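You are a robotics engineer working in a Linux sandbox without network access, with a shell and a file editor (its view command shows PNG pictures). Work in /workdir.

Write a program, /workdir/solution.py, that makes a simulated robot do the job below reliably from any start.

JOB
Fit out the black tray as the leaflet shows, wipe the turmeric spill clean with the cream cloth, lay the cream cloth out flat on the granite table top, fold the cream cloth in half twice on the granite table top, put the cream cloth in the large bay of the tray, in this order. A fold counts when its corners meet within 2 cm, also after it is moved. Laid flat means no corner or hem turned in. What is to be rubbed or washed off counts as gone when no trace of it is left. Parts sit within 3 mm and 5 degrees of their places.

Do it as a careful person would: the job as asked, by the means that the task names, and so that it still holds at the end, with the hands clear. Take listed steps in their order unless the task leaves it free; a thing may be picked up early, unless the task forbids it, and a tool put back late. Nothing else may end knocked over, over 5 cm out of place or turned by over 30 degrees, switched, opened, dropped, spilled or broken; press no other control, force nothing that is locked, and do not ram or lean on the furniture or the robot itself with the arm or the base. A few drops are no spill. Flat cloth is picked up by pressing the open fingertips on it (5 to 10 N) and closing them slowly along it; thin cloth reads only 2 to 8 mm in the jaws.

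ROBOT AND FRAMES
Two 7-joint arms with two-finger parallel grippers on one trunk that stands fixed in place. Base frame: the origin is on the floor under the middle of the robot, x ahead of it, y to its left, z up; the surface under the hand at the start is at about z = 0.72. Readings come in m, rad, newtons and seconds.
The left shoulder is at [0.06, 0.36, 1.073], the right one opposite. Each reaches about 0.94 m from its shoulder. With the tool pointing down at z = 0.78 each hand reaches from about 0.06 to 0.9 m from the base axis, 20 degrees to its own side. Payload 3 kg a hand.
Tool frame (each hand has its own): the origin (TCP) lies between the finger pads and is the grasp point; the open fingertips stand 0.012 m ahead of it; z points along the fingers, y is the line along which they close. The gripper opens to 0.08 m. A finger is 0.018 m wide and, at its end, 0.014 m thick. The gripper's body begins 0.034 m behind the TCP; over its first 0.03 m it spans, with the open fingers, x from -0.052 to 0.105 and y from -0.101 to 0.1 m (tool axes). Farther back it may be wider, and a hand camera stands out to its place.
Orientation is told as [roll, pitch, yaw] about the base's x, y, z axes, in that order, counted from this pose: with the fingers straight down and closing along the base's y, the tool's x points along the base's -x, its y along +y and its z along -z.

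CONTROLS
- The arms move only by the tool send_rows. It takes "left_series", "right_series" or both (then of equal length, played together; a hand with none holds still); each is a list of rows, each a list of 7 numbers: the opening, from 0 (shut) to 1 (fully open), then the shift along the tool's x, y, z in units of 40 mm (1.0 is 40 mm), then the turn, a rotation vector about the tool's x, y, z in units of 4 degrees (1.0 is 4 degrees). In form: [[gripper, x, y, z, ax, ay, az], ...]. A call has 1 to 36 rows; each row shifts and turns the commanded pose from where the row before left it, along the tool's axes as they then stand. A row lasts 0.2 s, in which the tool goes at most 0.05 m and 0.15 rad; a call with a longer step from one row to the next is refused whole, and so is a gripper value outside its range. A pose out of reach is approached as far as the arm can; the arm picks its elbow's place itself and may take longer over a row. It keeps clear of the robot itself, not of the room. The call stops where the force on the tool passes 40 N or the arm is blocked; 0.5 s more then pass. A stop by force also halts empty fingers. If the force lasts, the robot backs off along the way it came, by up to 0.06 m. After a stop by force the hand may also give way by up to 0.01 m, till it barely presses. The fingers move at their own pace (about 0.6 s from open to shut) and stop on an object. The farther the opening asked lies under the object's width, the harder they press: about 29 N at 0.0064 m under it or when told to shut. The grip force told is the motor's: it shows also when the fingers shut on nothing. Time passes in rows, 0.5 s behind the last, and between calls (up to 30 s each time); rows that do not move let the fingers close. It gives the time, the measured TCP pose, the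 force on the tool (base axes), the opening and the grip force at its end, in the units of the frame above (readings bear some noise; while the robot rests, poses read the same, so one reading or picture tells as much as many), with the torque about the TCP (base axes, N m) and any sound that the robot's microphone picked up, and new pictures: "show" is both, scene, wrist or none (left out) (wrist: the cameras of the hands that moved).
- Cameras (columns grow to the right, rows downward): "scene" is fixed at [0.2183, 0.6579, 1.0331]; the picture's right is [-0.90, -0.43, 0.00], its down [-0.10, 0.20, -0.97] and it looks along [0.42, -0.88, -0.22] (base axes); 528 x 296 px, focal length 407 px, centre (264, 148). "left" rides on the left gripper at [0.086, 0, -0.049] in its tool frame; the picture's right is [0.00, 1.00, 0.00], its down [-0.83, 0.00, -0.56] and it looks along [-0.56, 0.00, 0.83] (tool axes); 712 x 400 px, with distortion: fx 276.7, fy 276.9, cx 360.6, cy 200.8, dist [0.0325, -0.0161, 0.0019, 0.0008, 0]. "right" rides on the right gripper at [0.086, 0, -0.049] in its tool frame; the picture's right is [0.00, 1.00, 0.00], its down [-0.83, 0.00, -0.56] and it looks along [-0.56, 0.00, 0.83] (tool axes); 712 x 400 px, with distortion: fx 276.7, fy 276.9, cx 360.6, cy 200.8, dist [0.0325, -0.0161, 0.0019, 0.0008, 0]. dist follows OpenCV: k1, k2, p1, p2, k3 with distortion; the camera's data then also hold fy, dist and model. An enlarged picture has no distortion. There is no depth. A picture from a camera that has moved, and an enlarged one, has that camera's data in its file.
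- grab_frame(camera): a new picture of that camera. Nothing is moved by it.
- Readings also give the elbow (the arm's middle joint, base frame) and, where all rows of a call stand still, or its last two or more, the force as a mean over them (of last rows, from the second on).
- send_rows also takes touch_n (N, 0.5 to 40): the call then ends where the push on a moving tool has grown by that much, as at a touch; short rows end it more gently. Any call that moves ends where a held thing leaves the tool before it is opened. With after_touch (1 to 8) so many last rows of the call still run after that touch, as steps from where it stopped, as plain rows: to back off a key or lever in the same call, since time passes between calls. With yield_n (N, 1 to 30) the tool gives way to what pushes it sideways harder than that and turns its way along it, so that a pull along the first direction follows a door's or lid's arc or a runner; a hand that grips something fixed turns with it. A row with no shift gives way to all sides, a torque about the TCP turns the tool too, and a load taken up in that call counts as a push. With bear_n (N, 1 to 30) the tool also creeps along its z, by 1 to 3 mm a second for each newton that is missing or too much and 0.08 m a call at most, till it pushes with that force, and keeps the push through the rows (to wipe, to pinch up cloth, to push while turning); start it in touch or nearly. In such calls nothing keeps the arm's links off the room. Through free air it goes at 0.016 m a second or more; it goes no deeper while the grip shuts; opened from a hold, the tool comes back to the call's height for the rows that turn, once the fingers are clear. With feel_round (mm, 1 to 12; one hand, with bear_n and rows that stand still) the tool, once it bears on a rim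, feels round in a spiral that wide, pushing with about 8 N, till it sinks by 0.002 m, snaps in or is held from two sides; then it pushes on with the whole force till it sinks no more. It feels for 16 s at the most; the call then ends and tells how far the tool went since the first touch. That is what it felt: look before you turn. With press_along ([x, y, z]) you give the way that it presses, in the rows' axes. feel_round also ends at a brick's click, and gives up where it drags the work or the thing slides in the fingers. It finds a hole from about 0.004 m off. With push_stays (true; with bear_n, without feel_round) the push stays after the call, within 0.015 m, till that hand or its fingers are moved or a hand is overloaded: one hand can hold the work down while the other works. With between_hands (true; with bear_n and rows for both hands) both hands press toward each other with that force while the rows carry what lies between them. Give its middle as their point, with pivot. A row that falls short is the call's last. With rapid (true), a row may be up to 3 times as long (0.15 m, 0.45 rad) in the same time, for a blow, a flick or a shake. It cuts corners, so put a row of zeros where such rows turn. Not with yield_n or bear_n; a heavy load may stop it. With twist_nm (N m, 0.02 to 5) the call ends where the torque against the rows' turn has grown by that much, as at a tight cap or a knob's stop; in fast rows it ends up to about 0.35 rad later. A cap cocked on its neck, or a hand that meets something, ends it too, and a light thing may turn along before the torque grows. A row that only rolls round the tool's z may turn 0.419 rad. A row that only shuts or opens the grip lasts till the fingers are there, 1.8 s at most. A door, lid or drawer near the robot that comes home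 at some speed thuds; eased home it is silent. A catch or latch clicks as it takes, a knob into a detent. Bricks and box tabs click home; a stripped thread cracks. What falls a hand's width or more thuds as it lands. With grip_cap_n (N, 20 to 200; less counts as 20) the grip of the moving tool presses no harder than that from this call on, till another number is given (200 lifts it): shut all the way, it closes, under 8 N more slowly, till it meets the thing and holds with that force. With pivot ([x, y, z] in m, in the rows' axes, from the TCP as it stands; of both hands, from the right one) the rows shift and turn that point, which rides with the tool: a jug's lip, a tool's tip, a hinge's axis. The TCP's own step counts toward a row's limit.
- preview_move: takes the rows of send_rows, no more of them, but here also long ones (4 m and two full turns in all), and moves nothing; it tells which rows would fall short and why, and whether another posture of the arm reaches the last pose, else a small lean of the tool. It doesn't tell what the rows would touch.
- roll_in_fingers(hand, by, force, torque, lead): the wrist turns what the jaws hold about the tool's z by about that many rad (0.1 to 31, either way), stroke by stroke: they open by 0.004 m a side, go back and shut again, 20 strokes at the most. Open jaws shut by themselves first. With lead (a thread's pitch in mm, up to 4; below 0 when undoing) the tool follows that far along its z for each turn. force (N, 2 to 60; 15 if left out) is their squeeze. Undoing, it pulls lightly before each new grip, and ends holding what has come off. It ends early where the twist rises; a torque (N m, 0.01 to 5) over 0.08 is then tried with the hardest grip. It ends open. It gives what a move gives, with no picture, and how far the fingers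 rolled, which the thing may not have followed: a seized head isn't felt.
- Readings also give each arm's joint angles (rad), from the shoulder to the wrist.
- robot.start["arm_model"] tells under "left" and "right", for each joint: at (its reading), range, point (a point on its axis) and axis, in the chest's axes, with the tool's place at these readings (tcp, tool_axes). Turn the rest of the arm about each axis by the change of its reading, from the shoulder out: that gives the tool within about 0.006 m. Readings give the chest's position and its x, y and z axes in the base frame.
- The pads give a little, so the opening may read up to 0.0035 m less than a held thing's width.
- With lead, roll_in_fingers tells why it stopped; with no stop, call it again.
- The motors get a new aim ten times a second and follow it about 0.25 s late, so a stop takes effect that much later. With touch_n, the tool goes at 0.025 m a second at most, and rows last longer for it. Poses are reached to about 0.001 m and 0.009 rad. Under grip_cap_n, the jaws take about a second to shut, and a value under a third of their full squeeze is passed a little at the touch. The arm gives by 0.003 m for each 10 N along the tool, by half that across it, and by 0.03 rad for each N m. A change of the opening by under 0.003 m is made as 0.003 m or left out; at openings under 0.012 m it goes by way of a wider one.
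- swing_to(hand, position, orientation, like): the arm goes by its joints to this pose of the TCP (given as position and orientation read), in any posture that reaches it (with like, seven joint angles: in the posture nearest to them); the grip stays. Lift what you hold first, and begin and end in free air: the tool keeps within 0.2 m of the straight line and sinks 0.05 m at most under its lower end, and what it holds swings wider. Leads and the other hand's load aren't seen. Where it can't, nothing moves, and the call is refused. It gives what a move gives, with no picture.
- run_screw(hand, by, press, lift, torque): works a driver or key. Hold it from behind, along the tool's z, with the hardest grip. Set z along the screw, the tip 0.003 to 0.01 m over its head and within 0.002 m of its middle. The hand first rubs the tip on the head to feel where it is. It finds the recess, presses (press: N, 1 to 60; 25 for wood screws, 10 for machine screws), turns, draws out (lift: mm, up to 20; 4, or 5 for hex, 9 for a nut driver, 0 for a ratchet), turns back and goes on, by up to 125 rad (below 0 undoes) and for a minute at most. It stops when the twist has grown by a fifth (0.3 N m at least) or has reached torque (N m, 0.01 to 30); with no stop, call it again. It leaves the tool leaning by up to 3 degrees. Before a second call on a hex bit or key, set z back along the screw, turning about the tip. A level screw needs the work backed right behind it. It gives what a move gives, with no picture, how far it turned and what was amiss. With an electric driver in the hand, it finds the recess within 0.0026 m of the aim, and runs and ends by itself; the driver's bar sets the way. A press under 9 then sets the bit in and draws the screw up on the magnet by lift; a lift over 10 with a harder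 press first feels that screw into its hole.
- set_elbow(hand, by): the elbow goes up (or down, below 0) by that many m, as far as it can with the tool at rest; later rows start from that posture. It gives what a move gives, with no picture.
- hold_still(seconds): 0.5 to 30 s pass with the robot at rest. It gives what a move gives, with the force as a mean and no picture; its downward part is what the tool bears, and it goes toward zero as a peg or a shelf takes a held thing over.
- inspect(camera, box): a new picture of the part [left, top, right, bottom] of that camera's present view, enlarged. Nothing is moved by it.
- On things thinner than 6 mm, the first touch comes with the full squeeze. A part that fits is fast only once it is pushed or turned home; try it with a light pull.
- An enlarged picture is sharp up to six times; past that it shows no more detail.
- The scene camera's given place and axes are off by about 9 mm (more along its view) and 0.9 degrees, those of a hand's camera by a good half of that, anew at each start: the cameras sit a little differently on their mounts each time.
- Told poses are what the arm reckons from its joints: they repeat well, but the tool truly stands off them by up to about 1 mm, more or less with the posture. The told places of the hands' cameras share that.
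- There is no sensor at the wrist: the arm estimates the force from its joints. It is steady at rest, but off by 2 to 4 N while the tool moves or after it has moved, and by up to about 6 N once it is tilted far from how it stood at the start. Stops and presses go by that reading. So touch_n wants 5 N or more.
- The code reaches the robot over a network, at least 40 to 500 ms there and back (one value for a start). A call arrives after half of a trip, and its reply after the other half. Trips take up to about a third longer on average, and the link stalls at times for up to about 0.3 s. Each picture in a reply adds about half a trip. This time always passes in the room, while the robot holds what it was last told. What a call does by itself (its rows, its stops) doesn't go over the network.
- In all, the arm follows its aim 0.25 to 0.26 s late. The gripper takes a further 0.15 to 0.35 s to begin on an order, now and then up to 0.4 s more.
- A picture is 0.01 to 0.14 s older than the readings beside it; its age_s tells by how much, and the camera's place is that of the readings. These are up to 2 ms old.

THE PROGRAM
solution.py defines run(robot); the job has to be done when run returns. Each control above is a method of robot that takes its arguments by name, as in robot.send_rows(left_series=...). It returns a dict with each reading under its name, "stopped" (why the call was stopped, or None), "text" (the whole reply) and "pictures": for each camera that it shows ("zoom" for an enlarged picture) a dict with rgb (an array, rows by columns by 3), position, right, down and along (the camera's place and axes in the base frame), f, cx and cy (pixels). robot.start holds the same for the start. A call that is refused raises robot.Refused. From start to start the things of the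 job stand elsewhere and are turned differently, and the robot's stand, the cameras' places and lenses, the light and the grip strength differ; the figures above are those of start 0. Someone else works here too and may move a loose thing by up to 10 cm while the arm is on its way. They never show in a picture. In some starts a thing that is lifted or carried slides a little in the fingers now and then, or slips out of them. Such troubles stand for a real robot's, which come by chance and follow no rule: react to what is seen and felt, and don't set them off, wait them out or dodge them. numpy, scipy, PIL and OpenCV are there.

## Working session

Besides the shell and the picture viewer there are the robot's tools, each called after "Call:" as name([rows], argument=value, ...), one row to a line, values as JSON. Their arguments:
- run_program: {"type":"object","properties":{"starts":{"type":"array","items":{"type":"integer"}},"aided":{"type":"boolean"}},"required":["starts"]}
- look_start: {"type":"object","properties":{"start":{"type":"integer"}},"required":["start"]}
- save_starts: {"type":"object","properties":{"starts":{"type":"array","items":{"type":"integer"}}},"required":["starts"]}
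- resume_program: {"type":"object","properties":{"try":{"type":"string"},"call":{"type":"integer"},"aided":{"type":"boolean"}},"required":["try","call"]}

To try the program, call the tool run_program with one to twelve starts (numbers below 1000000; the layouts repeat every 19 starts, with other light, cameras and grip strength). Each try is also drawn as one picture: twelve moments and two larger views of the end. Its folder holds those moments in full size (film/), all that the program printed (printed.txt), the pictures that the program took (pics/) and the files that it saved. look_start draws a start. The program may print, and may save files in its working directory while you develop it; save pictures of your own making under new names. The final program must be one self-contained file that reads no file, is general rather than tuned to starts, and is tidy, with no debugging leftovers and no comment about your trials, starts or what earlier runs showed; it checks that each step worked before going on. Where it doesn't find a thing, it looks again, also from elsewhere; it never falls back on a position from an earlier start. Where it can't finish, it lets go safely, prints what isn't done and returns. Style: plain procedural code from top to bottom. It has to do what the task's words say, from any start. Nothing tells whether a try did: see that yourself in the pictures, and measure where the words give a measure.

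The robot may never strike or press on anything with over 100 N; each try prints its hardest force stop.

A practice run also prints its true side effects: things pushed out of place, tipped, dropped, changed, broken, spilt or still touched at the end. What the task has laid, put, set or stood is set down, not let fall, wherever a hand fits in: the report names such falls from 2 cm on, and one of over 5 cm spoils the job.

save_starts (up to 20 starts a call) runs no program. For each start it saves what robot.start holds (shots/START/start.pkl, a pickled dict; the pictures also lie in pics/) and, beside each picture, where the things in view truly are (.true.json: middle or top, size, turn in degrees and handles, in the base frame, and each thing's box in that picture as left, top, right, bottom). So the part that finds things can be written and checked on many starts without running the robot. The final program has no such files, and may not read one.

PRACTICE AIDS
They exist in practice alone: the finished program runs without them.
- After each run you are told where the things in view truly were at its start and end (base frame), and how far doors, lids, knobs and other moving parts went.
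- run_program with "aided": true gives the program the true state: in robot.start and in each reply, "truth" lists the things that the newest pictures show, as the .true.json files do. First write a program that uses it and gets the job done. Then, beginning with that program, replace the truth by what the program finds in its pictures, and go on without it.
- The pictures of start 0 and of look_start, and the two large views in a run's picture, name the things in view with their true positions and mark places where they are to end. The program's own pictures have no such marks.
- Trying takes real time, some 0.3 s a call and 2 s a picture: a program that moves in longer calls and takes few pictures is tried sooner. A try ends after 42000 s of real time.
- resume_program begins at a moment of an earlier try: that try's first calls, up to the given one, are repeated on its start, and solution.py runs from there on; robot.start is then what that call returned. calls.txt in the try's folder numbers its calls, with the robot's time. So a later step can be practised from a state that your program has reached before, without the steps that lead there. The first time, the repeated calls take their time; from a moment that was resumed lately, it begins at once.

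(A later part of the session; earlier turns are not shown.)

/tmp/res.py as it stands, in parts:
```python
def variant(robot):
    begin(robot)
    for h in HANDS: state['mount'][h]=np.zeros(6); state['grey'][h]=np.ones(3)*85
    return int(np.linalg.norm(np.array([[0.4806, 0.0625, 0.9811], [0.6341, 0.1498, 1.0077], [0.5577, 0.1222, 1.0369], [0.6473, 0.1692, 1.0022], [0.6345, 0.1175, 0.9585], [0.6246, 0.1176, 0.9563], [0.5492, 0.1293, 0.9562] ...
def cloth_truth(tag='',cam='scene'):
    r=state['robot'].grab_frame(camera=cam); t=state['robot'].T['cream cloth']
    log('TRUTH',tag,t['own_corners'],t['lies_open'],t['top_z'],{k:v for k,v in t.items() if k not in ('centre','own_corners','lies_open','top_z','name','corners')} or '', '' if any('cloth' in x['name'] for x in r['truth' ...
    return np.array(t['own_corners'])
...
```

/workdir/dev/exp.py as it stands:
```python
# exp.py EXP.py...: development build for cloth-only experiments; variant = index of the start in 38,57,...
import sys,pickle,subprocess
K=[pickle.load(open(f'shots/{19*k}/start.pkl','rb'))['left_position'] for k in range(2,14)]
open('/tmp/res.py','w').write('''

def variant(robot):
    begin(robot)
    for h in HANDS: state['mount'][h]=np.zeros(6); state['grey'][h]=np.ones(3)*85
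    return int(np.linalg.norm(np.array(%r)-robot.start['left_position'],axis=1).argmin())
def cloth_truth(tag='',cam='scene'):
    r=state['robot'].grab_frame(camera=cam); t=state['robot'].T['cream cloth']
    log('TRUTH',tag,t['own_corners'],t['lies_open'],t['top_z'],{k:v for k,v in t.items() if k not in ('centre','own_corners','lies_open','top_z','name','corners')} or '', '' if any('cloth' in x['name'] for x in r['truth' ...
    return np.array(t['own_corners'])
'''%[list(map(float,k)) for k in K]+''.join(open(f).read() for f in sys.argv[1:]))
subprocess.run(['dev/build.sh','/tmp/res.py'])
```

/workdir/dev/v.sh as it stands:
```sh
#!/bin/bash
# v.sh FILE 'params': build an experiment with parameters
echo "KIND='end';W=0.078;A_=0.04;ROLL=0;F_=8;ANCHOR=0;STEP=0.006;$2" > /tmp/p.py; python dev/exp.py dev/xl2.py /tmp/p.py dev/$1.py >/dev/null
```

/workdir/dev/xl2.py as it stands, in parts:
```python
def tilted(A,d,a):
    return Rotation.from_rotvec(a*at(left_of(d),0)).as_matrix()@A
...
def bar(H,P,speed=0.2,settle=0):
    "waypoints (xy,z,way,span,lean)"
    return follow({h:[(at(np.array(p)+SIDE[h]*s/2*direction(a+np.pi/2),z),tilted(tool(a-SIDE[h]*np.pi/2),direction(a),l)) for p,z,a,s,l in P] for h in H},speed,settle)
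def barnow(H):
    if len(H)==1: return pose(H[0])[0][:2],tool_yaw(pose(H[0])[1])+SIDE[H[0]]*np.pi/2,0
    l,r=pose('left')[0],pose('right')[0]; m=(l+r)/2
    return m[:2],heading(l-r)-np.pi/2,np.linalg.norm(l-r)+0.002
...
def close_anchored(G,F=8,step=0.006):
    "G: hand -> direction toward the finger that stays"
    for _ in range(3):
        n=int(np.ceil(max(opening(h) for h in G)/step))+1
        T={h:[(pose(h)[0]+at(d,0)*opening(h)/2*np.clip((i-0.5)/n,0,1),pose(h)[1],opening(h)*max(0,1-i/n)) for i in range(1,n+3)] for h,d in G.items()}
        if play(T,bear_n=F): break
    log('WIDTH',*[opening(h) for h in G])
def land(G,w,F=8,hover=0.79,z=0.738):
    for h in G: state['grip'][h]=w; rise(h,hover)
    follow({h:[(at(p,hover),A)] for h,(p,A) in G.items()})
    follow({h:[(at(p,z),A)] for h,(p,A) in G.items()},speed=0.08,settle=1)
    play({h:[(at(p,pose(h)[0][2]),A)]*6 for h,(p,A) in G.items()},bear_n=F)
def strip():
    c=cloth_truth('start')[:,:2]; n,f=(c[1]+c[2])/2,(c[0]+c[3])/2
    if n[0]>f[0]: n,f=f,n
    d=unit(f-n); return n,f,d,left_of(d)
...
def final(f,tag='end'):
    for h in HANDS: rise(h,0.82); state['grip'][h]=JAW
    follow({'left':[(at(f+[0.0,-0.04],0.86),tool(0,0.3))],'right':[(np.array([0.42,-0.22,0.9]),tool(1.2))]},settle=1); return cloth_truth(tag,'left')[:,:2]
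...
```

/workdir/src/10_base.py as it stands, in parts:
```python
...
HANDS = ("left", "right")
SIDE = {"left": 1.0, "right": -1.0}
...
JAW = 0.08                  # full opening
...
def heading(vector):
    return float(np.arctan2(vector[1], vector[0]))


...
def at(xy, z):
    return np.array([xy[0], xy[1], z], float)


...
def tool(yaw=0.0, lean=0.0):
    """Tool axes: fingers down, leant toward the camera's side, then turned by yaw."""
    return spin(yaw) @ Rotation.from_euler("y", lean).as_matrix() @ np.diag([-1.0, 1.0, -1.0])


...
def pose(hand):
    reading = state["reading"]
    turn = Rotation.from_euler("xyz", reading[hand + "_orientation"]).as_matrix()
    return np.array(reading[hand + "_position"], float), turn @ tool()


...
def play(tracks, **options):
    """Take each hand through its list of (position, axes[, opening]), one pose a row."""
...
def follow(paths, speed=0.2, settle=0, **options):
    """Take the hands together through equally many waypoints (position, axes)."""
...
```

```bash
cd /workdir && cat src/30_parts.py src/90_run.py dev/build.sh dev/wrap.py dev/resume.py
```

```text
# ---------------------------------------------------------------- looking round

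def rest_pose(hand):
    return np.array([0.36, 0.38 * SIDE[hand], TABLE + 0.3]), tool()


def park(*hands):
    away = [hand for hand in hands if np.linalg.norm(pose(hand)[0] - rest_pose(hand)[0]) > 0.02]
    for hand in away:
        rise(hand, TRAVEL)
    if away:
        follow({hand: [rest_pose(hand)] for hand in away})


def look_from(hand, position, axes):
    """Bring a hand's camera somewhere, keeping high on the way, and take a picture."""
    rise(hand, min(position[2], TRAVEL))
    move(hand, position, axes, settle=1)
    return look(hand)


def survey():
    """Views over the whole table, taken one by one for as long as more are asked for."""
    for hand, x, y, lean in (("right", 0.46, -0.2, -0.15), ("left", 0.46, 0.2, -0.15),
                             ("right", 0.5, -0.05, 0.4), ("right", 0.6, -0.35, 0.2),
                             ("left", 0.55, 0.3, 0.4)):
        park(OTHER[hand])
        yield look_from(hand, (x, y, TABLE + 0.32), tool(0, lean))


def calibrate():
    """Learn how each hand camera sits from views of the granite, and find the leaflet."""
    stations = (((0.60, 0.20, 0.28), 0.0, 0.45), ((0.58, 0.36, 0.18), 1.5, 0.0),
                ((0.42, 0.19, 0.18), 2.7, 0.0), ((0.36, 0.36, 0.18), 0.5, 0.0),
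                ((0.46, 0.20, 0.32), 0.0, -0.15))
    pictures = {hand: [] for hand in HANDS}
    for (x, y, height), inward, lean in stations:
        follow({hand: [(np.array([x, y * SIDE[hand], TABLE + height]),
                        tool(-inward * SIDE[hand], lean))] for hand in HANDS},
               settle=2, show="wrist")
        for hand in HANDS:
            pictures[hand].insert(0, state["reading"]["pictures"][hand])
    views = []
    for hand in HANDS:
        state["mount"][hand], state["grey"][hand] = fit_mount(pictures[hand], (0.5, 0.22 * SIDE[hand]))
        log("mount", state["mount"][hand], state["grey"][hand])
        views.append(hand_view(hand, pictures[hand][0]))
    more = survey()
    while (leaflet := find_leaflet(views)) is None:
        views.append(next(more, None))
        if views[-1] is None:
            raise RuntimeError("the leaflet was not found")
    state["leaflet"] = leaflet
    log("leaflet", leaflet[0])
    for view in views:
        note_things(view)


def note_things(view):
    """Remember where a view shows the parts that are still loose, and an unknown tray."""
    for name in PARTS:
        if name not in state["seated"]:
            state["parts"][name] = find_part(view, name) or state["parts"].get(name)
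    if state["tray"] is None:
        state["tray"] = find_tray(view)


def locate_tray():
    """Measure the tray from close above its small bay; search for it if it is not there."""
    views = survey()
    park("left")
    while True:
        tray = state["tray"]
        if tray is not None:
            over = placed(tray, (0.135, 0.005, 0.12))
            view = look_from("right", over, tool(easy_yaw("right", over, heading(tray[1][:, 0]))))
            state["tray"] = refine_tray(view, tray)
            if state["tray"] is not None:
                return
        view = next(views, None)
        if view is None:
            raise RuntimeError("the tray was not found")
        note_things(view)


def locate_part(name):
    """Where a part was last seen; it is searched for if that is not known."""
    views = survey()
    while state["parts"].get(name) is None:
        view = next(views, None)
        if view is None:
            raise RuntimeError(f"the {name} was not found standing upright")
        note_things(view)
    return state["parts"][name]


# ---------------------------------------------------------------- fitting out the tray

def hand_outline(width):
    """Points on the outside of a hand with its jaws so far apart, in tool axes."""
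    fingers = [(x, side * (width / 2 + y), z) for x in (-0.009, 0, 0.009) for side in (1, -1)
               for y, z in ((0, TIP), (0.014, TIP), (0.016, -0.01), (0.027, -0.028))]
    body = [(x, y, -0.035) for x in (-0.03, 0.03) for y in np.linspace(-0.101, 0.101, 9)]
    camera = [(0.105, y, -0.035) for y in (-0.025, 0.025)]
    return np.array(fingers + body + camera)


def plan_grasp(name, frame):
    """The plainest grasp that is in reach and clear of the part's neighbours."""
    size, depth = PARTS[name]["size"], PARTS[name]["depth"]
    top = placed(frame, size[2] * UP)
    yaws = heading(frame[1][:, 0]) + np.arange(0, 2 * np.pi, np.pi / (12 if name == "tub" else 1))
    options = []
    for lean, roll in ((0, 0), (0.25, 0), (-0.25, 0), (0.5, 0), (-0.5, 0),
                       (0, 0.15), (0, -0.15), (0, 0.3), (0, -0.3)):
        for hand in HANDS:
            for yaw in yaws:
                axes = tool(yaw, lean) @ Rotation.from_euler("x", roll).as_matrix()
                direct = hand == "right" and lean == roll == 0
                sunk = depth if direct else min(0.014 + 0.02 * abs(roll), size[2] - 0.045 * abs(roll))
                position = top + (TIP - sunk) * UP
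                if not all(reachable(hand, position + lift * UP, axes) for lift in (0, 0.07)):
                    continue
                for width in (size[1] + 0.018, size[1] + 0.008):
                    points = placed((position, axes), hand_outline(width))
                    gap = min([leaflet_gap(points).min()]
                              + [box_gap(other, PARTS[n]["size"], points).min()
                                 for n, other in state["parts"].items() if n != name and other])
                    cost = (2 * (not direct) + 2 * abs(lean) + 8 * abs(roll) - 10 * width
                            + 0.2 * abs(wrist_twist(hand, position, yaw))
                            + 2000 * max(0, 0.004 - gap))
                    options.append({"cost": cost, "hand": hand, "position": position, "axes": axes,
                                    "width": width, "direct": direct, "roll": roll, "gap": gap})
    best = min(options, key=lambda option: option["cost"], default=None)
    if best is None or best["gap"] < -0.008:
        raise RuntimeError(f"the {name} lies where no hand can take it")
    return best


def pick_part(name):
    """Take hold of a part. Gives the grasp, or None where the part was not as expected."""
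    frame = locate_part(name)
    for _ in range(4):
        grasp = plan_grasp(name, frame)
        hand = grasp["hand"]
        log("grasp", name, {k: v for k, v in grasp.items() if k != "axes"}, tool_yaw(grasp["axes"]))
        park(OTHER[hand])
        state["grip"][hand] = JAW
        over = grasp["position"] + 0.06 * UP
        if np.linalg.norm(pose(hand)[0] - over) > 0.05:
            rise(hand, TRAVEL)
            move(hand, at(over, TRAVEL), grasp["axes"])
        view = look_from(hand, over, grasp["axes"])
        state["parts"][name] = None
        note_things(view)
        before, frame = frame, state["parts"][name]
        if frame is None:
            return None
        turn = 0 if name == "tub" else wrap(heading(frame[1][:, 0]) - heading(before[1][:, 0]), np.pi)
        if np.linalg.norm(frame[0] - before[0]) < 0.012 and abs(turn) < 0.15:
            break
    else:
        return None
    position, axes = grasp["position"] + frame[0] - before[0], spin(turn) @ grasp["axes"]
    state["grip"][hand] = grasp["width"]
    move(hand, position + 0.028 * UP, axes, settle=1)
    move(hand, position, axes, speed=0.03, touch_n=10)
    landed = pose(hand)[0][2] < position[2] + 0.004
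    if landed:
        set_jaws([hand], 0.0, rows=1, grip_cap_n=25)
        state["reading"] = state["robot"].hold_still(seconds=0.5)
    state["parts"][name] = None
    if not (landed and holds_part(hand, name)):
        let_go(hand)
        return None
    position, axes = pose(hand)
    upright = axes.T @ spin(tool_yaw(axes))
    upright = Rotation.from_euler("x", grasp["roll"]).as_matrix() @ upright
    top = within((position, axes), placed(frame, PARTS[name]["size"][2] * UP)) * [1, 0, 1]
    return {**grasp, "held": (top - upright[:, 2] * PARTS[name]["size"][2], upright)}


def holds_part(hand, name):
    return -0.014 < opening(hand) - PARTS[name]["size"][1] < 0.005


def let_go(hand, width=JAW):
    set_jaws([hand], width, rows=1)
    move(hand, pose(hand)[0] + 0.03 * UP, speed=0.08)


def measure_hold(hand, name, held, view):
    """How a part sits in the fingers now, as a frame in tool axes; None if it is not there."""
    hand_frame = pose(hand)
    frame = placed(hand_frame, held[0]), hand_frame[1] @ held[1]
    near = silhouette(view, placed(frame, standing_box(PARTS[name]["size"])))
    patches = [patch for patch in part_patches(view, name) if near[patch].mean() > 0.5]
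    if not patches or not holds_part(hand, name):
        return None
    freedom = (0.006, 0.001, 0.004, 0.005, 0.08, 1e-4 if name == "tub" else 0.01)
    for _ in range(2):
        frame, error, cut = fit_outline(view, np.any(patches, axis=0), name, frame, freedom)
    now = within(hand_frame, frame[0]), hand_frame[1].T @ frame[1]
    log("hold", name, held[0], now[0], Rotation.from_matrix(held[1].T @ now[1]).as_rotvec(), error, cut)
    return now if error < 0.0015 else held


def hand_pose_for(frame, held):
    """The pose of the hand that brings a held part to a frame."""
    axes = frame[1] @ held[1].T
    return frame[0] - axes @ held[0], axes


def carry(hand, name, held, goal):
    """Carry a part low over the table and round the leaflet, to just above a frame."""
    position, axes = pose(hand)
    start = placed((position, axes), held[0])
    lane = min(start[0], goal[0][0], state["leaflet"][0][0] - 0.11)
    route = np.array([start, (lane, start[1], 0), (lane, goal[0][1], 0), goal[0]])
    height = TABLE + 0.044
    tub = state["parts"].get("tub")
    if name != "tub":
        way = np.concatenate([np.linspace(a, b, 20) for a, b in zip(route, route[1:])])
        if tub is None or np.linalg.norm((way - tub[0])[:, :2], axis=1).min() < 0.095:
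            height = TABLE + 0.06
    turns = [axes @ held[1]] * 2 + [goal[1]] * 2
    poses = [hand_pose_for((at(point, height), turn), held) for point, turn in zip(route, turns)]
    move(hand, *poses[0], speed=0.08)
    return holds_part(hand, name) and follow({hand: poses[1:]}, speed=0.15, settle=1)


def lower_part(hand, held, goal, clearance):
    """Lower a held part onto a frame till it touches; gives the height at which it stands."""
    position, axes = hand_pose_for(goal, held)
    for _ in range(2):
        move(hand, position + clearance * UP, axes, speed=0.08, settle=2)
    move(hand, position - 0.002 * UP, axes, speed=0.01, touch_n=7)
    return pose(hand)[0][2] - position[2]


def free_spot(hand):
    """A frame on bare granite where both hands reach well."""
    grid = make_grid((0.5, 0.0), (0.22, 0.25), 0.004)
    points = np.dstack([grid_points(grid), np.full(grid["shape"], TABLE)])
    free = state["bare"].copy()
    for name, frame in state["parts"].items():
        if frame is not None:
            free &= box_gap(frame, PARTS[name]["size"], points) > 0.005
    room = ndimage.distance_transform_edt(np.pad(free, 1))[1:-1, 1:-1] * grid["step"]
    cost = np.linalg.norm(points[..., :2] - (0.55, 0.0), axis=2) + 10 * np.maximum(0, 0.085 - room)
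    return frame_on_table(points.reshape(-1, 3)[cost.argmin()], 0.0)


def map_bare_granite():
    grid = make_grid((0.5, 0.0), (0.22, 0.25), 0.004)
    park("left")
    rgb, seen = top_view(look_from("right", (0.36, 0.0, TABLE + 0.32), tool(0, 0.1)), grid)
    _, saturation, value = hsv_of(rgb)
    state["bare"] = seen & ~morph((saturation > 0.1) | (value < 0.6), cv2.MORPH_OPEN, 1)


def seat_of(name):
    return placed(state["tray"], PARTS[name]["seat"]), state["tray"][1] @ spin(np.pi / 2)


def press_home(name):
    """Push a part down with the fingertips on its top."""
    seat = seat_of(name)
    top = placed(seat, PARTS[name]["size"][2] * UP)
    set_jaws(["right"], 0.034, rows=1)
    move("right", top + (TIP + 0.013) * UP, speed=0.08)
    move("right", top + (TIP - 0.003) * UP, speed=0.015, touch_n=6)
    log("press", pose("right")[0][2] - TIP - top[2])
    if pose("right")[0][2] - TIP - top[2] < 0.007:
        play({"right": [pose("right")] * 8}, bear_n=28)
    log("press", pose("right")[0][2] - TIP - top[2])
    move("right", top + 0.04 * UP, speed=0.08)


def part_is_seated(name):
    """Look at a part from above its seat and measure how it sits."""
    seat = seat_of(name)
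    over = placed(seat, (PARTS[name]["size"][2] + 0.07) * UP)
    state["grip"]["right"] = JAW
    view = look_from("right", over, tool(easy_yaw("right", over, heading(seat[1][:, 0]))))
    frame = find_part(view, name, seat[0][2])
    if frame is None:
        return False
    turn = 0 if name == "tub" else wrap(heading(frame[1][:, 0]) - heading(seat[1][:, 0]), np.pi)
    log("seated", name, frame[0] - seat[0], np.degrees(turn), tray_in_place(view, state["tray"]))
    return np.linalg.norm(frame[0] - seat[0]) < 0.0022 and abs(turn) < np.radians(3)


def seat_part(name, held):
    """Bring the part in the right hand to its seat and let go of it there."""
    seat = seat_of(name)
    if abs(wrist_twist("right", seat[0], heading(seat[1][:, 0]))) > np.pi / 2:
        seat = seat[0], seat[1] @ spin(np.pi)
    if carry("right", name, held, seat):
        view = look("right")
        log(tray_in_place(view, state["tray"]))
        held = measure_hold("right", name, held, view)
    else:
        held = None
    if held is None:
        let_go("right")
        return False
    standing = lower_part("right", held, seat, 0.006 if name == "scourer" else 0.016)
    log("standing", standing)
    if standing > 0.007:
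        play({"right": [pose("right")] * 4}, bear_n=10, feel_round=4)
    let_go("right", PARTS[name]["size"][1] + 0.01)
    if name != "scourer":
        press_home(name)
    return part_is_seated(name)


def relay_part(name, grasp):
    """Set a part down where the right hand can take it squarely."""
    hand, spot = grasp["hand"], free_spot(grasp["hand"])
    if carry(hand, name, grasp["held"], spot):
        lower_part(hand, grasp["held"], spot, 0.012)
        state["parts"][name] = spot
    let_go(hand)


def fit_out_tray():
    locate_tray()
    for name in PARTS:
        for _ in range(8):
            if not plan_grasp(name, locate_part(name))["direct"]:
                map_bare_granite()
            grasp = pick_part(name)
            if grasp is None:
                continue
            if not grasp["direct"]:
                relay_part(name, grasp)
            elif seat_part(name, grasp["held"]):
                state["seated"].add(name)
                state["parts"][name] = seat_of(name)
                break
        else:
            raise RuntimeError(f"the {name} would not sit in its place")


def begin(robot):
    state.clear()
    state.update(robot=robot, reading=robot.start, grip={hand: JAW for hand in HANDS},
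                 mount={}, grey={}, tray=None, parts={}, seated=set())


def run(robot):
    begin(robot)
    calibrate()
    fit_out_tray()
    park(*HANDS)
    dump_state()
#!/bin/bash
# build.sh [extra files]: development build
cd /workdir; cat src/*.py "$@" dev/wrap.py > solution.py; python3 -m py_compile solution.py; date


# ---- development wrapper ----
import pickle as _pk, time as _tm, traceback as _tb
_LOGF=[]
def log(*a):
    if not _LOGF: _LOGF.append(open('log.txt','w'))
    with np.printoptions(precision=4,suppress=True,linewidth=200):
        print(*a,file=_LOGF[0],flush=True)
class _Spy:
    def __init__(s,robot):
        s._r=robot; s.start=robot.start; s.Refused=robot.Refused; s._f=open('calls.pkl','wb'); s.n=0; s.T={}; s.t0=_tm.time()
        s._keep('start',{},robot.start)
    def _keep(s,name,kw,r):
        d={k:v for k,v in r.items() if k!='pictures'}
        d['pictures']={c:{k:v for k,v in p.items() if k!='rgb'} for c,p in (r.get('pictures') or {}).items()}
        _pk.dump((name,kw,d),s._f); s._f.flush()
        for x in r.get('truth') or []: s.T[x['name']]=x
        if 'time' in r and name!='start':
            hs=[h for h in ('left','right') if h+'_series' in kw or kw.get('hand')==h]
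            log('  #%d'%s.n,r['time'],name[:5],{k:v for k,v in kw.items() if 'series' not in k and k not in('position','orientation','like')} or '',*['%s %s %s F%s w%s'%(h[0].upper(),r[h+'_position'],r[h+'_orientation'],r[h+'_contact_force'],r[h+'_grip_width']) for h in hs],r['stopped'] or '',*[l for l in r['text'].split('\n') if not l.startswith(('time','left_','right_','chest','stopped')) and 'joints allow' not in l])
        elif name!='start': log('  #%d'%s.n,name,kw.get('camera',''))
    def __getattr__(s,name):
        f=getattr(s._r,name)
        def g(**kw):
            r=f(**kw); s.n+=1; s._keep(name,kw,r); return r
        return g
_run=run
def run(robot):
    spy=_Spy(robot)
    try: _run(spy)
    except Exception:
        log(_tb.format_exc()); raise
    finally: log('wall',_tm.time()-spy.t0)

def dump_state():
    _pk.dump({k:v for k,v in state.items() if k not in ('robot','reading')},open('state_%d.pkl'%state['robot'].n,'wb'))
# resume.py STATE.pkl EXP.py : development build that starts from a dumped state
import sys,pickle,base64,subprocess
b=base64.b64encode(open(sys.argv[1],'rb').read()).decode()
open('/tmp/res.py','w').write('''

def restore(robot):
    import base64,pickle
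    begin(robot); state.update(pickle.loads(base64.b64decode("%s")))
    if 'time' not in robot.start: state['reading']=robot.hold_still(seconds=0.5)
    for h in HANDS: state['grip'][h]=0.0 if state['reading'][h+'_finger_force']>5 else opening(h)
def cloth_truth(tag=''):
    r=state['robot'].grab_frame(camera='scene'); t=state['robot'].T['cream cloth']
    log('TRUTH',tag,t['centre'],t['own_corners'],t['lies_open'],t['top_z'],{k:v for k,v in t.items() if k not in ('centre','own_corners','lies_open','top_z','name','corners')},[x for x in r['truth'] if 'spill' in x['name']])
    return np.array(t['own_corners'])
'''%b+open(sys.argv[2]).read())
subprocess.run(['dev/build.sh','/tmp/res.py'])
```

```bash
cd /workdir && cat dev/x12.py; cat dev/x10.py; cat dev/y2.py; cat dev/tr.py dev/last.py dev/all.py; ls runs | tail -30
```

```text
def run(robot):
    v=variant(robot); h='left'; R=('right',)
    c=cloth_truth()[:,:2]
    m=(c[1]+c[3])/2; n=left_of(c[3]-m); d=unit(m+n-c[0])
    sweep(h,np.array([0.525,0.19]),d,0.16)
    c=cloth_truth('opened')[:,:2]; move('right',(0.42,-0.1,0.85),tool(1.2))
    w=[0.04,0.046][v%2]
    if not two(*corners2(c[0],c[1],w/2+0.002),w=w): return
    c=stretch(zend=0.755,wopen=0.08)
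    if robot.T['cream cloth']['lies_open']<0.8: return
    e=unit(c[3]-c[2]); d=-left_of(e)
    smooth(*[c[j]+0.353*unit(c[i]-c[j]) for i,j in ((0,3),(1,2))],0.736,0.1); c=cloth_truth('smooth')[:,:2]
    w=[0.04,0.046][v//2%2]; a=w/2+[0.002,-0.003][v%2]
    if not two(*corners2(c[3],c[2],a),w=w): return
    c=cloth_truth('pinched')[:,:2]
    if not foldover((c[0]+c[1])/2,heading(c[0]-c[1])-np.pi/2,a+w/2-0.004,0.11,tag='1'): return
    c=cloth_truth('rel1')[:,:2]; smooth(c[0],c[1],0.737,0.09); c=topshot(0.13,'fold1',0.58)
    slide(h,c.mean(0)-[0.08,0],np.array([0.56,0.15]),np.pi/2+0.05,0.07); c=cloth_truth('turned')[:,:2]
    w=[0.045,0.06][v//6]; F=[6,10,16][v%3]; a=w/2+0.003
    n,f=(c[1]+c[2])/2,(c[0]+c[3])/2
    if n[0]>f[0]: n,f=f,n
    d=unit(f-n); e=left_of(d)
    if not two(*corners2(n,n-0.165*e,a,0.02),w=w,F=F): return
    c=cloth_truth('pinched')[:,:2]; f=c[np.argsort(c[:,0])[2:]].mean(0)
    if not foldover(f-0.0825*e,heading(d),a+w/2-0.004,0.08,zend=0.757,tag='2'): return
    cloth_truth('rel2'); smooth(f,f-0.15*e,0.741,0.08)
    c=topshot(0.13,'fold2',0.58); move('left',(0.45,0.45,0.95),tool(0)); h='right'; k=v//2%3
    if k==0:
        m=f-0.08*e-0.06*d; A=tool(heading(d)+np.pi/2)
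        if pinch({h:(m,A)},0.07,10)<0.001: return
        follow({h:[(at(m,0.84),A),(at(m-[0.08,0.05],0.84),A)]},0.1,settle=2); cloth_truth('hung3',h); unpinch(h,0.07)
    elif k==1:
        m=f-0.04*e-0.04*d; g=heading(d+e); A=tool(g+np.pi/2)
        if pinch({h:(m,A)},0.05,10)<0.001: return
        cloth_truth('pinched3',h); drape(R,(0.58,0.13),g,0.15,'3',zend=0.755,lean=0)
    else:
        m=f-0.06*e-0.035*d; g=heading(d); A=tool(g+np.pi/2)
        if pinch({h:(m,A)},0.05,10)<0.001: return
        cloth_truth('pinched3',h); drape(R,(0.6,0.1),g,0.1,'3',zend=0.755,lean=0)
    move(h,(0.52,0.08,0.92),tool(0,0.3),settle=1); cloth_truth('stowed',h)
def run(robot):
    v=variant(robot); h='left'; R=('right',); A=v%2==0
    c=cloth_truth()[:,:2]
    m=(c[1]+c[3])/2; n=left_of(c[3]-m); d=unit(m+n-c[0])
    sweep(h,np.array([0.525,0.19]),d,0.16)
    c=topshot(0.2,'opened')
    if not two(*corners2(c[0],c[1],0.022),w=0.035): return
    c=stretch(zend=[0.75,0.75,0.765][v//2%3],wopen=[0.04,0.08,0.08][v//2%3])
    if robot.T['cream cloth']['lies_open']<0.85: return
    w=[0.045,0.06][v//6]
    if A: l,r,L=(c[0]+c[3])/2,(c[1]+c[2])/2,0.175
    else:
        slide(h,c.mean(0),np.array([0.54,0.17]),np.pi/2+0.1,0.07); c=topshot(0.15,'turned')
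        l,r,L=(c[0]+c[1])/2,(c[2]+c[3])/2,0.14
    e=unit(l-r); o=0.004*left_of(e)
    if not two(l-0.018*e+o,r+0.018*e+o,w): return
    drape(HANDS,(0.66,0.15),0,L-w/2+0.012,'1')
    c=topshot(0.15,'fold1'); follow({'left':[(np.array([0.45,0.45,0.95]),tool(0))]})
    m=c.mean(0)+[L/2-0.005,0.003]; e=unit(c[0]+c[3]-c[1]-c[2] if A else c[0]+c[1]-c[2]-c[3])
    if pinch({'right':(m,tool(heading(e)-np.pi/2))},0.06,9)<0.001: return
    L2=0.315-L
    drape(R,(0.53,-0.07),-np.pi/2,L2-0.03+0.015,'2',zend=0.75)
    move('right',(0.5,0.0,0.92),tool(0,0.3),settle=1); c=cloth_truth('fold2','right')[:,:2]
    if pinch({'right':(np.array([0.53,-0.07]),tool(0))},0.07,6,0.8)<0.001: return
    cloth_truth('pinched3','right')
    if A: drape(R,(0.6025,-0.485-0.06),-np.pi/2,L2-0.03+0.015,'3',zend=0.755,floor=0.738,lean=0,run_in=0.06,wopen=0.045)
    else: drape(R,(0.6025+0.07,-0.485),0,L2-0.03+0.015,'3',zend=0.757,floor=0.738,lean=0,run_in=0.06,wopen=0.045)
    move('right',(0.58,-0.485,0.92),tool(0,0.3),settle=1); cloth_truth('stowed','right')
def run(robot):
    variant(robot); n,f,d,e=strip(); h='left'
    for k,i in (((0,3),d),((1,2),-d)):
        c=np.array(robot.T['cream cloth']['own_corners'])[:,:2]; p=c[k[0]]
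        if KIND=='end': q=p+A_*i-0.022*e; A=tool(heading(d)-SIDE[h]*np.pi/2); D=i
        if KIND=='wedge': q=p+A_*unit(i-e); A=tool(heading(i-e)); D=left_of(unit(i-e))
        if KIND=='diag': D=unit(i-e); q=p+A_*D; A=tool(easy_yaw(h,q,heading(D)+np.pi/2))
        land({h:(q,tilted(A,D,-ROLL))},W,F_,z=0.738+0.05*abs(ROLL))
        close_anchored({h:D*ANCHOR},F_,STEP); cloth_truth('pinched',h)
        rise(h,0.78,0.1); cloth_truth('up',h)
        if k[0]==0: set_jaws([h],0.06,1); rise(h,0.82); robot.grab_frame(camera='scene')
# tr.py RUN starts pattern: compact truths in mm (z above table)
import sys,re,json,numpy as np
for s in sys.argv[2].split(','):
    print('==',s)
    for l in open(f'runs/{sys.argv[1]}_start{s}/log.txt'):
        m=re.match(r'TRUTH (\w*) (\[\[.*?\]\]) (\S+) (\S+)',l)
        if m and re.search(sys.argv[3],m[1]): print(m[1],' '.join('%d,%d,%d'%tuple(np.round(np.array(c)*1000-[0,0,720])) for c in json.loads(m[2])),m[3],round(float(m[4])*1000-720))
# last.py RUN cam idx[,idx..] cols W [x0 y0 x1 y1]: the same picture(s) of every start of a run
import sys,glob,cv2,os; sys.path.insert(0,'dev')
from mont import mont
a=sys.argv
ims=[];L=[]
for d in sorted(glob.glob(f'runs/{a[1]}_*'),key=lambda d:int(d.split('start')[1])):
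    fs=sorted(glob.glob(f'{d}/pics/*_{a[2]}*.png'),key=lambda f:int(os.path.basename(f).split('_')[0]))
    for i in a[3].split(','):
        if not -len(fs)<=int(i)<len(fs): continue
        im=cv2.imread(fs[int(i)])
        if a[2][0]!='s': im=im[::-1,::-1]
        if len(a)>6: x0,y0,x1,y1=map(int,a[6:10]); im=im[y0:y1,x0:x1]
        W=int(a[5]); ims.append(cv2.resize(im,(W,W*im.shape[0]//im.shape[1]),interpolation=cv2.INTER_AREA)); L.append(d.split('start')[1]+':'+i)
mont(ims,int(a[4]),'view/a.png',1,L)
# all.py RUN cols W [crop]: every hand picture of a resumed run
import sys,glob,cv2,os; sys.path.insert(0,'dev')
from mont import mont
a=sys.argv; ims=[];L=[]
for r in a[1].split(','):
  fs=sorted(glob.glob(f'runs/{r}_*/pics/*_left*.png')+glob.glob(f'runs/{r}_*/pics/*_right*.png'),key=lambda f:int(os.path.basename(f).split('_')[0]))
  for f in fs:
    if os.path.basename(f).startswith('000'): continue
    im=cv2.imread(f)[::-1,::-1]
    x0,y0,x1,y1=map(int,a[4:8]) if len(a)>4 else (130,0,590,300); im=im[y0:y1,x0:x1]
    W=int(a[3]); ims.append(cv2.resize(im,(W,W*im.shape[0]//im.shape[1]),interpolation=cv2.INTER_AREA)); L.append(r+' '+os.path.basename(f)[:5])
mont(ims,int(a[2]),'view/a.png',1,L)
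017_start209
017_start228
017_start247
017_start38
017_start57
017_start76
017_start95
018_start95
019_start114
019_start133
019_start152
019_start171
019_start190
019_start209
019_start228
019_start247
019_start38
019_start57
019_start76
019_start95
020_start209
021_start209
022_start209
023_start209
024_start209
025_start209
026_start209
027_start209
028_start209
029_start209
```

```bash
cd /workdir && python dev/all.py 027 3 520 && ls runs/027_start209 runs/027_start209/film runs/027_start209/pics && cat dev/g.sh dev/gaps.py dev/mont.py dev/load.py dev/h.py
```

```text
runs/027_start209:
calls.pkl
calls.txt
film
film.png
log.txt
pics
printed.txt
solution.py

runs/027_start209/film:
00_94s.png
01_94s.png
02_94s.png
03_94s.png
04_100s.png
05_104s.png
06_104s.png
07_110s.png
08_117s.png
09_124s.png
10_124s.png
11_128s.png

runs/027_start209/pics:
061_scene.json
061_scene.png
062_scene.json
062_scene.png
068_scene.json
068_scene.png
070_left.json
070_left.png
074_left.json
074_left.png
081_left.json
081_left.png
086_left.json
086_left.png
#!/bin/bash
# g.sh RUN PATTERN [width]
for d in $(ls -d runs/$1_* | sort -t t -k3 -n); do echo "== ${d#*start}"; grep -E "$2" $d/log.txt | sed "s/send_//; s/{'box.*}//" | cut -c1-${3:-150}; done
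# gaps.py RUN [pattern]: corner gaps in mm at each logged truth
import sys,glob,re,json,numpy as np
pat=sys.argv[2] if len(sys.argv)>2 else '.'
vec=len(sys.argv)>3
f=lambda v:'(%.0f,%.0f)'%tuple(v[:2]) if vec else '%.0f'%np.linalg.norm(v)
for d in sorted(glob.glob(f'runs/{sys.argv[1]}_*'),key=lambda d:int(d.split('start')[1])):
    out=[]
    for l in open(d+'/log.txt'):
        m=re.match(r'TRUTH (\w*) (\[\[.*?\]\]) (\S+)',l)
        if l.startswith('WIDTH') and not vec: out.append('w'+'/'.join('%.1f'%(1000*float(x)) for x in l.split()[1:]))
        if 'stopped in' in l: out.append('STOP:'+l.split('hand): ')[-1][4:20])
        if 'out of reach' in l: out.append('REACH')
        if m and re.search(pat,m[1]):
            c=np.array(json.loads(m[2]))*1000; D=np.linalg.norm(c[:,None]-c,axis=2)
            out.append(m[1]+' '+(('%.0f'%D.max()+(''.join(f(x-c.mean(0)) for x in c) if vec else '')) if D.max()<150 else f(c[0]-c[1])+','+f(c[3]-c[2]) if D[0,1]+D[2,3]<200 else f(c[0]-c[3])+','+f(c[1]-c[2]) if D[0,3]+D[1,2]<200 else m[3]))
    print(d.split('start')[1],'|'.join(out))
import cv2, numpy as np, sys
def mont(files, cols, out, scale=1.0, labels=None):
    ims=[]
    for i,f in enumerate(files):
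        im=cv2.imread(f) if isinstance(f,str) else f.copy()
        if scale!=1: im=cv2.resize(im,None,fx=scale,fy=scale,interpolation=cv2.INTER_AREA if scale<1 else cv2.INTER_CUBIC)
        if labels is not None: cv2.putText(im,str(labels[i]),(4,16),0,0.55,(0,255,255),2)
        ims.append(im)
    h=max(i.shape[0] for i in ims); w=max(i.shape[1] for i in ims)
    rows=(len(ims)+cols-1)//cols
    M=np.zeros((rows*h,cols*w,3),np.uint8)
    for i,im in enumerate(ims):
        M[i//cols*h:i//cols*h+im.shape[0], i%cols*w:i%cols*w+im.shape[1]]=im
    cv2.imwrite(out,M)
if __name__=='__main__':
    mont(sys.argv[4:],int(sys.argv[2]),sys.argv[1],float(sys.argv[3]),[f.split('/')[-1][:-4] for f in sys.argv[4:]])
import pickle,glob,cv2,os,re,numpy as np
def load(run,rgb=True):
    d=run if os.path.isdir(run) else 'runs/'+run
    C=[]
    with open(d+'/calls.pkl','rb') as f:
        while True:
            try: C.append(pickle.load(f))
            except EOFError: break
    for cam in ('left','right','scene','zoom'):
        fs=sorted(glob.glob(f'{d}/pics/*_{cam}.png'),key=lambda f:int(os.path.basename(f).split('_')[0]))
        ps=[c[2]['pictures'][cam] for c in C if cam in c[2]['pictures']]
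        if len(fs)!=len(ps): fs=fs[len(fs)-len(ps):] if len(fs)>len(ps) else [None]*(len(ps)-len(fs))+fs
        for f,p in zip(fs,ps):
            p['file']=f
            if rgb and f: p['rgb']=cv2.imread(f)[...,::-1].copy()
    return C
def truths(C):
    T={}
    for c in C:
        for x in c[2].get('truth') or []: T[x['name']]=x
    return T
import sys,glob,pickle; sys.path.insert(0,'dev')
from mont import mont
from load import *
for f in sorted(glob.glob('src/*.py')): exec(compile(open(f).read(),f,'exec'))
np.set_printoptions(precision=4,suppress=True,linewidth=200)
log=print
CAL=pickle.load(open('dev/cal004.pkl','rb'))
def getview(C,cal,k,h='right'):
    v=make_view(C[k][2]['pictures'][h],*cal[h])
    j=k
    while 'time' not in C[j][2]: j-=1
    state['reading']=C[j][2]
    v['clear']=~finger_shade(v,h)
    return v
def show(rgb,g=80): return np.ascontiguousarray(np.clip(rgb*g,0,255).astype(np.uint8)[::-1,::-1,::-1])
```

View /workdir/view/a.png

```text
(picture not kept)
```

View /workdir/start0/pics/000_scene.png

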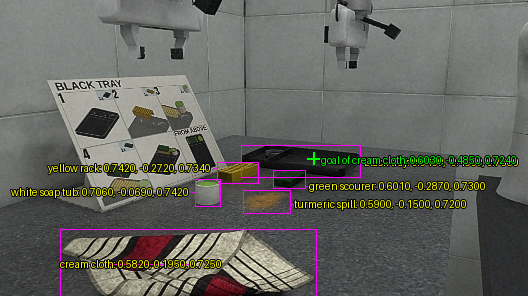

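View /workdir/start0/pics/000_left.png

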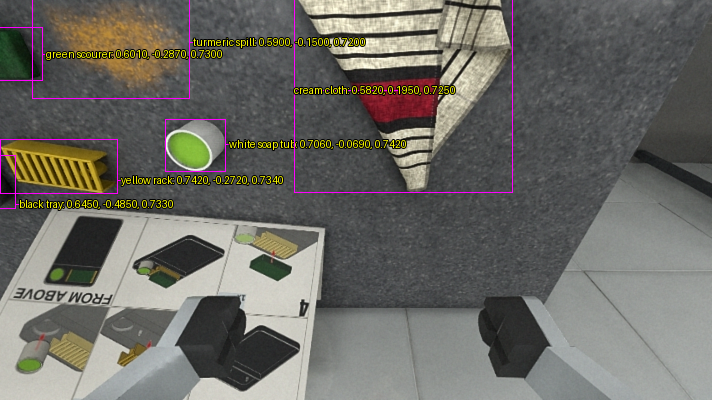

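```bash
cd /workdir; cut -c1-260 runs/027_start209/log.txt | sed "s/{'box.*}//"; head -c 400 /tmp/p.py; grep -m1 "KIND=" runs/027_start209/solution.py
```

```text
  #1 grab_frame scene
TRUTH start [[0.428, 0.252, 0.725], [0.697, 0.208, 0.721], [0.698, 0.213, 0.725], [0.424, 0.251, 0.73]] 0.52 0.739  
  #2 96.7 send_  L [0.4382, 0.2259, 0.7909] [0.033, 0.002, -1.726] F[0.9, -0.5, -0.9] w0.0599 R [0.4218, 0.1072, 0.7885] [-0.035, 0.007, 1.413] F[0.0, -0.5, 0.6] w0.0605 
  #3 98.3 send_  L [0.4385, 0.2277, 0.7396] [0.032, 0.0, -1.714] F[0.6, 0.8, -0.7] w0.0599 R [0.4201, 0.1081, 0.7406] [-0.032, -0.004, 1.425] F[0.7, 1.0, 0.7] w0.0605 
  #4 100.1 send_ {'bear_n': 8} L [0.4395, 0.2275, 0.7338] [0.035, 0.0, -1.721] F[-1.2, -0.1, 7.8] w0.0599 R [0.4203, 0.1072, 0.7332] [-0.029, 0.002, 1.428] F[-0.1, -2.0, 7.8] w0.0605 
  #5 104.1 send_ {'bear_n': 8} L [0.4686, 0.2228, 0.735] [0.045, -0.003, -1.725] F[-2.3, -1.3, 7.5] w0.009 R [0.4499, 0.1052, 0.7333] [-0.037, -0.003, 1.424] F[-0.8, 1.0, 7.9] w0.0042 
WIDTH 0.009 0.0042
  #6 grab_frame scene
TRUTH pinched [[0.468, 0.241, 0.731], [0.696, 0.206, 0.721], [0.697, 0.211, 0.726], [0.467, 0.237, 0.733]] 0.46 0.75  
  #7 109.6 send_  L [0.6434, 0.1955, 0.7642] [-0.579, 0.003, -1.728] F[0.8, -0.9, 0.2] w0.0028 R [0.6234, 0.0733, 0.7653] [0.566, 0.003, 1.412] F[-0.7, 0.5, -0.3] w0.0039  left hand out of reach, approached as far as the arm can: row 12 (row 12: the arm would 
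  #8 grab_frame left
TRUTH laid [[0.643, 0.215, 0.76], [0.701, 0.207, 0.721], [0.702, 0.212, 0.725], [0.643, 0.209, 0.762]] 0.29 0.782  
  #9 112.0 send_  L [0.6435, 0.1958, 0.7643] [-0.578, 0.004, -1.728] F[1.2, -0.2, 0.1] w0.0798 R [0.6235, 0.0737, 0.7655] [0.564, 0.003, 1.412] F[-0.5, 0.3, -0.1] w0.0798 
  #10 113.6 send_  L [0.6627, 0.1934, 0.7999] [-0.003, -0.002, -1.724] F[0.4, 0.3, 0.2] w0.0798 R [0.6434, 0.0717, 0.8004] [0.004, -0.001, 1.409] F[0.8, -0.6, 0.0] w0.0798 
  #11 grab_frame left
TRUTH rel [[0.654, 0.22, 0.728], [0.701, 0.207, 0.721], [0.702, 0.212, 0.725], [0.672, 0.208, 0.741]] 0.3 0.748  
  #12 115.3 send_  L [0.5947, 0.2081, 0.7898] [0.059, -0.004, -1.723] F[0.0, 0.4, -0.3] w0.0 R [0.5766, 0.0853, 0.7902] [-0.06, -0.002, 1.422] F[0.5, -0.2, -0.1] w0.0 
  #13 116.9 send_  L [0.5951, 0.2084, 0.7403] [0.065, 0.002, -1.723] F[0.4, 1.3, -0.7] w0.0 R [0.5762, 0.0846, 0.7402] [-0.064, 0.005, 1.423] F[0.3, -0.8, -0.4] w0.0 
  #14 118.7 send_ {'bear_n': 6} L [0.5962, 0.2086, 0.7374] [0.056, -0.003, -1.714] F[-0.6, 2.1, 6.4] w0.0 R [0.5779, 0.0861, 0.7358] [-0.059, -0.005, 1.422] F[0.3, 0.3, 5.0] w0.0 
  #15 120.9 send_ {'bear_n': 6} L [0.6353, 0.2028, 0.7392] [0.049, 0.002, -1.721] F[-1.0, 1.4, 6.3] w0.0801 R [0.6166, 0.0808, 0.7376] [-0.051, -0.002, 1.422] F[-1.7, 0.4, 6.6] w0.0801 
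  #16 122.7 send_  L [0.6653, 0.1988, 0.7917] [0.06, 0.002, -1.719] F[-0.4, 0.0, -1.0] w0.0801 R [0.646, 0.0749, 0.7893] [-0.061, 0.0, 1.423] F[0.8, -0.6, -0.7] w0.0801 
  #17 grab_frame left
TRUTH opened [[0.682, 0.212, 0.726], [0.721, 0.201, 0.721], [0.722, 0.207, 0.724], [0.698, 0.203, 0.736]] 0.3 0.742  
  #18 123.7 send_  L [0.6653, 0.1994, 0.82] [0.06, 0.004, -1.719] F[-0.4, 0.9, -1.2] w0.0801 
  #19 124.5 send_  R [0.646, 0.0751, 0.8194] [-0.059, 0.001, 1.423] F[0.4, 0.0, -0.6] w0.0801 
  #20 128.3 send_  L [0.6814, 0.1307, 0.861] [-0.002, 0.306, 0.0] F[1.0, -0.3, -0.7] w0.0801 R [0.4196, -0.22, 0.9008] [0.002, -0.004, 1.197] F[0.5, -0.2, -0.7] w0.0801 
  #21 grab_frame left
TRUTH end [[0.682, 0.212, 0.726], [0.721, 0.201, 0.721], [0.722, 0.207, 0.724], [0.698, 0.203, 0.736]] 0.3 0.742  
wall 226.9031639099121
KIND='end';W=0.078;A_=0.04;ROLL=0;F_=8;ANCHOR=0;STEP=0.006;W=0.04;A_=0.004;ROLL=0.045;TWO=1;B_=0.022;LEAN=0.4;ZEND=0.757;OPEN="fast"
KIND='end';W=0.078;A_=0.04;ROLL=0;F_=8;ANCHOR=0;STEP=0.006;W=0.06;A_=0.016;ROLL=0.035;TWO=1;B_=0.022;LEAN=0.6;ZEND=0.762;OPEN="s3"
```

```bash
cd /workdir && cat >> dev/xl2.py <<'EOF'
def pin_release(H,d,F=6,lift=0.003,L=0.05,n=5,tag=''):
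    play({h:[pose(h)]*5 for h in H},bear_n=F); cloth_truth('pinned'+tag)
    play({h:[(pose(h)[0]+at(d,0)*0.038*np.clip((i-0.5)/n,0,1),pose(h)[1],JAW*min(1,i/n)) for i in range(1,n+3)] for h in H},bear_n=F); cloth_truth('open'+tag,H[0])
    follow({h:[(pose(h)[0]+at(d*x,z),pose(h)[1]) for x,z in ((0,lift),(0.001,lift),(L,lift),(L+0.005,0.055))] for h in H},0.08); cloth_truth('rel'+tag,H[0])
def fold3(H,n,d,e,w,a,roll,b,extra=0.004,Hh=0.075,rollend=0.05,F=8):
    G={h:(n+a*d-b[h]*e,tilted(tool(heading(d)-SIDE[h]*np.pi/2),d,-roll)) for h in H}
    land(G,w,F,z=0.74); close_anchored({h:d for h in H},F); c=cloth_truth('pinched')[:,:2]; f=c[np.argsort(c@d)[2:]].mean(0)
    p,t,s=barnow(H); g=p+((f-n)@d-2*(a+w/2)+extra)*d; z=0.735
    P=[(p+(g-p)*u,zz,t,s,l) for u,zz,l in ((0.1,z+0.45*Hh,0),(0.3,z+0.88*Hh,0),(0.55,z+Hh,0),(0.8,z+0.7*Hh,0),(1,0.757,-rollend),(1,0.742,-rollend))]
    bar(H,P,0.12,settle=1); cloth_truth('laid','left')
    return f
EOF
cat > dev/y4.py <<'EOF'
def run(robot):
    variant(robot); n,f,d,e=strip()
    f=fold3(HANDS,n,d,e,W,A_,ROLL,{'left':B_,'right':0.143},extra=0.008)
    pin_release(HANDS,d,lift=LIFT)
    c=cloth_truth('opened')[:,:2]; final(c[1]-[0.06,0.03])
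EOF
dev/v.sh y4 'W=0.06;A_=0.016;ROLL=0.035;B_=0.02;LIFT=0.004'
```

```text
(no output)
```

Call:
resume_program(try="019_start209", call=46, aided=true)

```text
start 209: the program ran to its end; ended at 120 s after 19 calls; force stops 0; side effects: none; picture: runs/030_start209/film.png
truly, at the start (base frame, m): yellow rack middle [0.742, -0.272, 0.734], turned -100.0 degrees; white soap tub middle [0.706, -0.069, 0.742], turned -57.0 degrees; green scourer middle [0.601, -0.287, 0.73], turned 88.0 degrees; cream cloth middle [0.582, 0.195, 0.725], its own corners [[0.594, 0.227, 0.725], [0.382, 0.143, 0.724], [0.515, 0.233, 0.722], [0.785, 0.244, 0.721]], 57% lying open; turmeric spill middle [0.59, -0.15, 0.72], turned -90.0 degrees; granite table top top [0.65, -0.15, 0.72], turned -90.0 degrees; large bay of the tray top [0.603, -0.485, 0.724], turned -90.0 degrees; black tray middle [0.645, -0.485, 0.733], turned -90.0 degrees
truly, at the end (base frame, m): yellow rack middle [0.742, -0.272, 0.734], turned -100.0 degrees; white soap tub middle [0.706, -0.069, 0.742], turned -57.0 degrees; green scourer middle [0.601, -0.287, 0.73], turned 88.0 degrees; cream cloth middle [0.675, 0.138, 0.728], its own corners [[0.705, 0.212, 0.752], [0.75, 0.206, 0.721], [0.733, 0.235, 0.721], [0.755, 0.198, 0.732]], 27% lying open; turmeric spill middle [0.59, -0.15, 0.72], turned -90.0 degrees; granite table top top [0.65, -0.15, 0.72], turned -90.0 degrees; large bay of the tray top [0.603, -0.485, 0.724], turned -90.0 degrees; leaflet middle [0.934, -0.135, 0.853], turned -96.0 degrees; black tray middle [0.645, -0.485, 0.733], turned -90.0 degrees
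```

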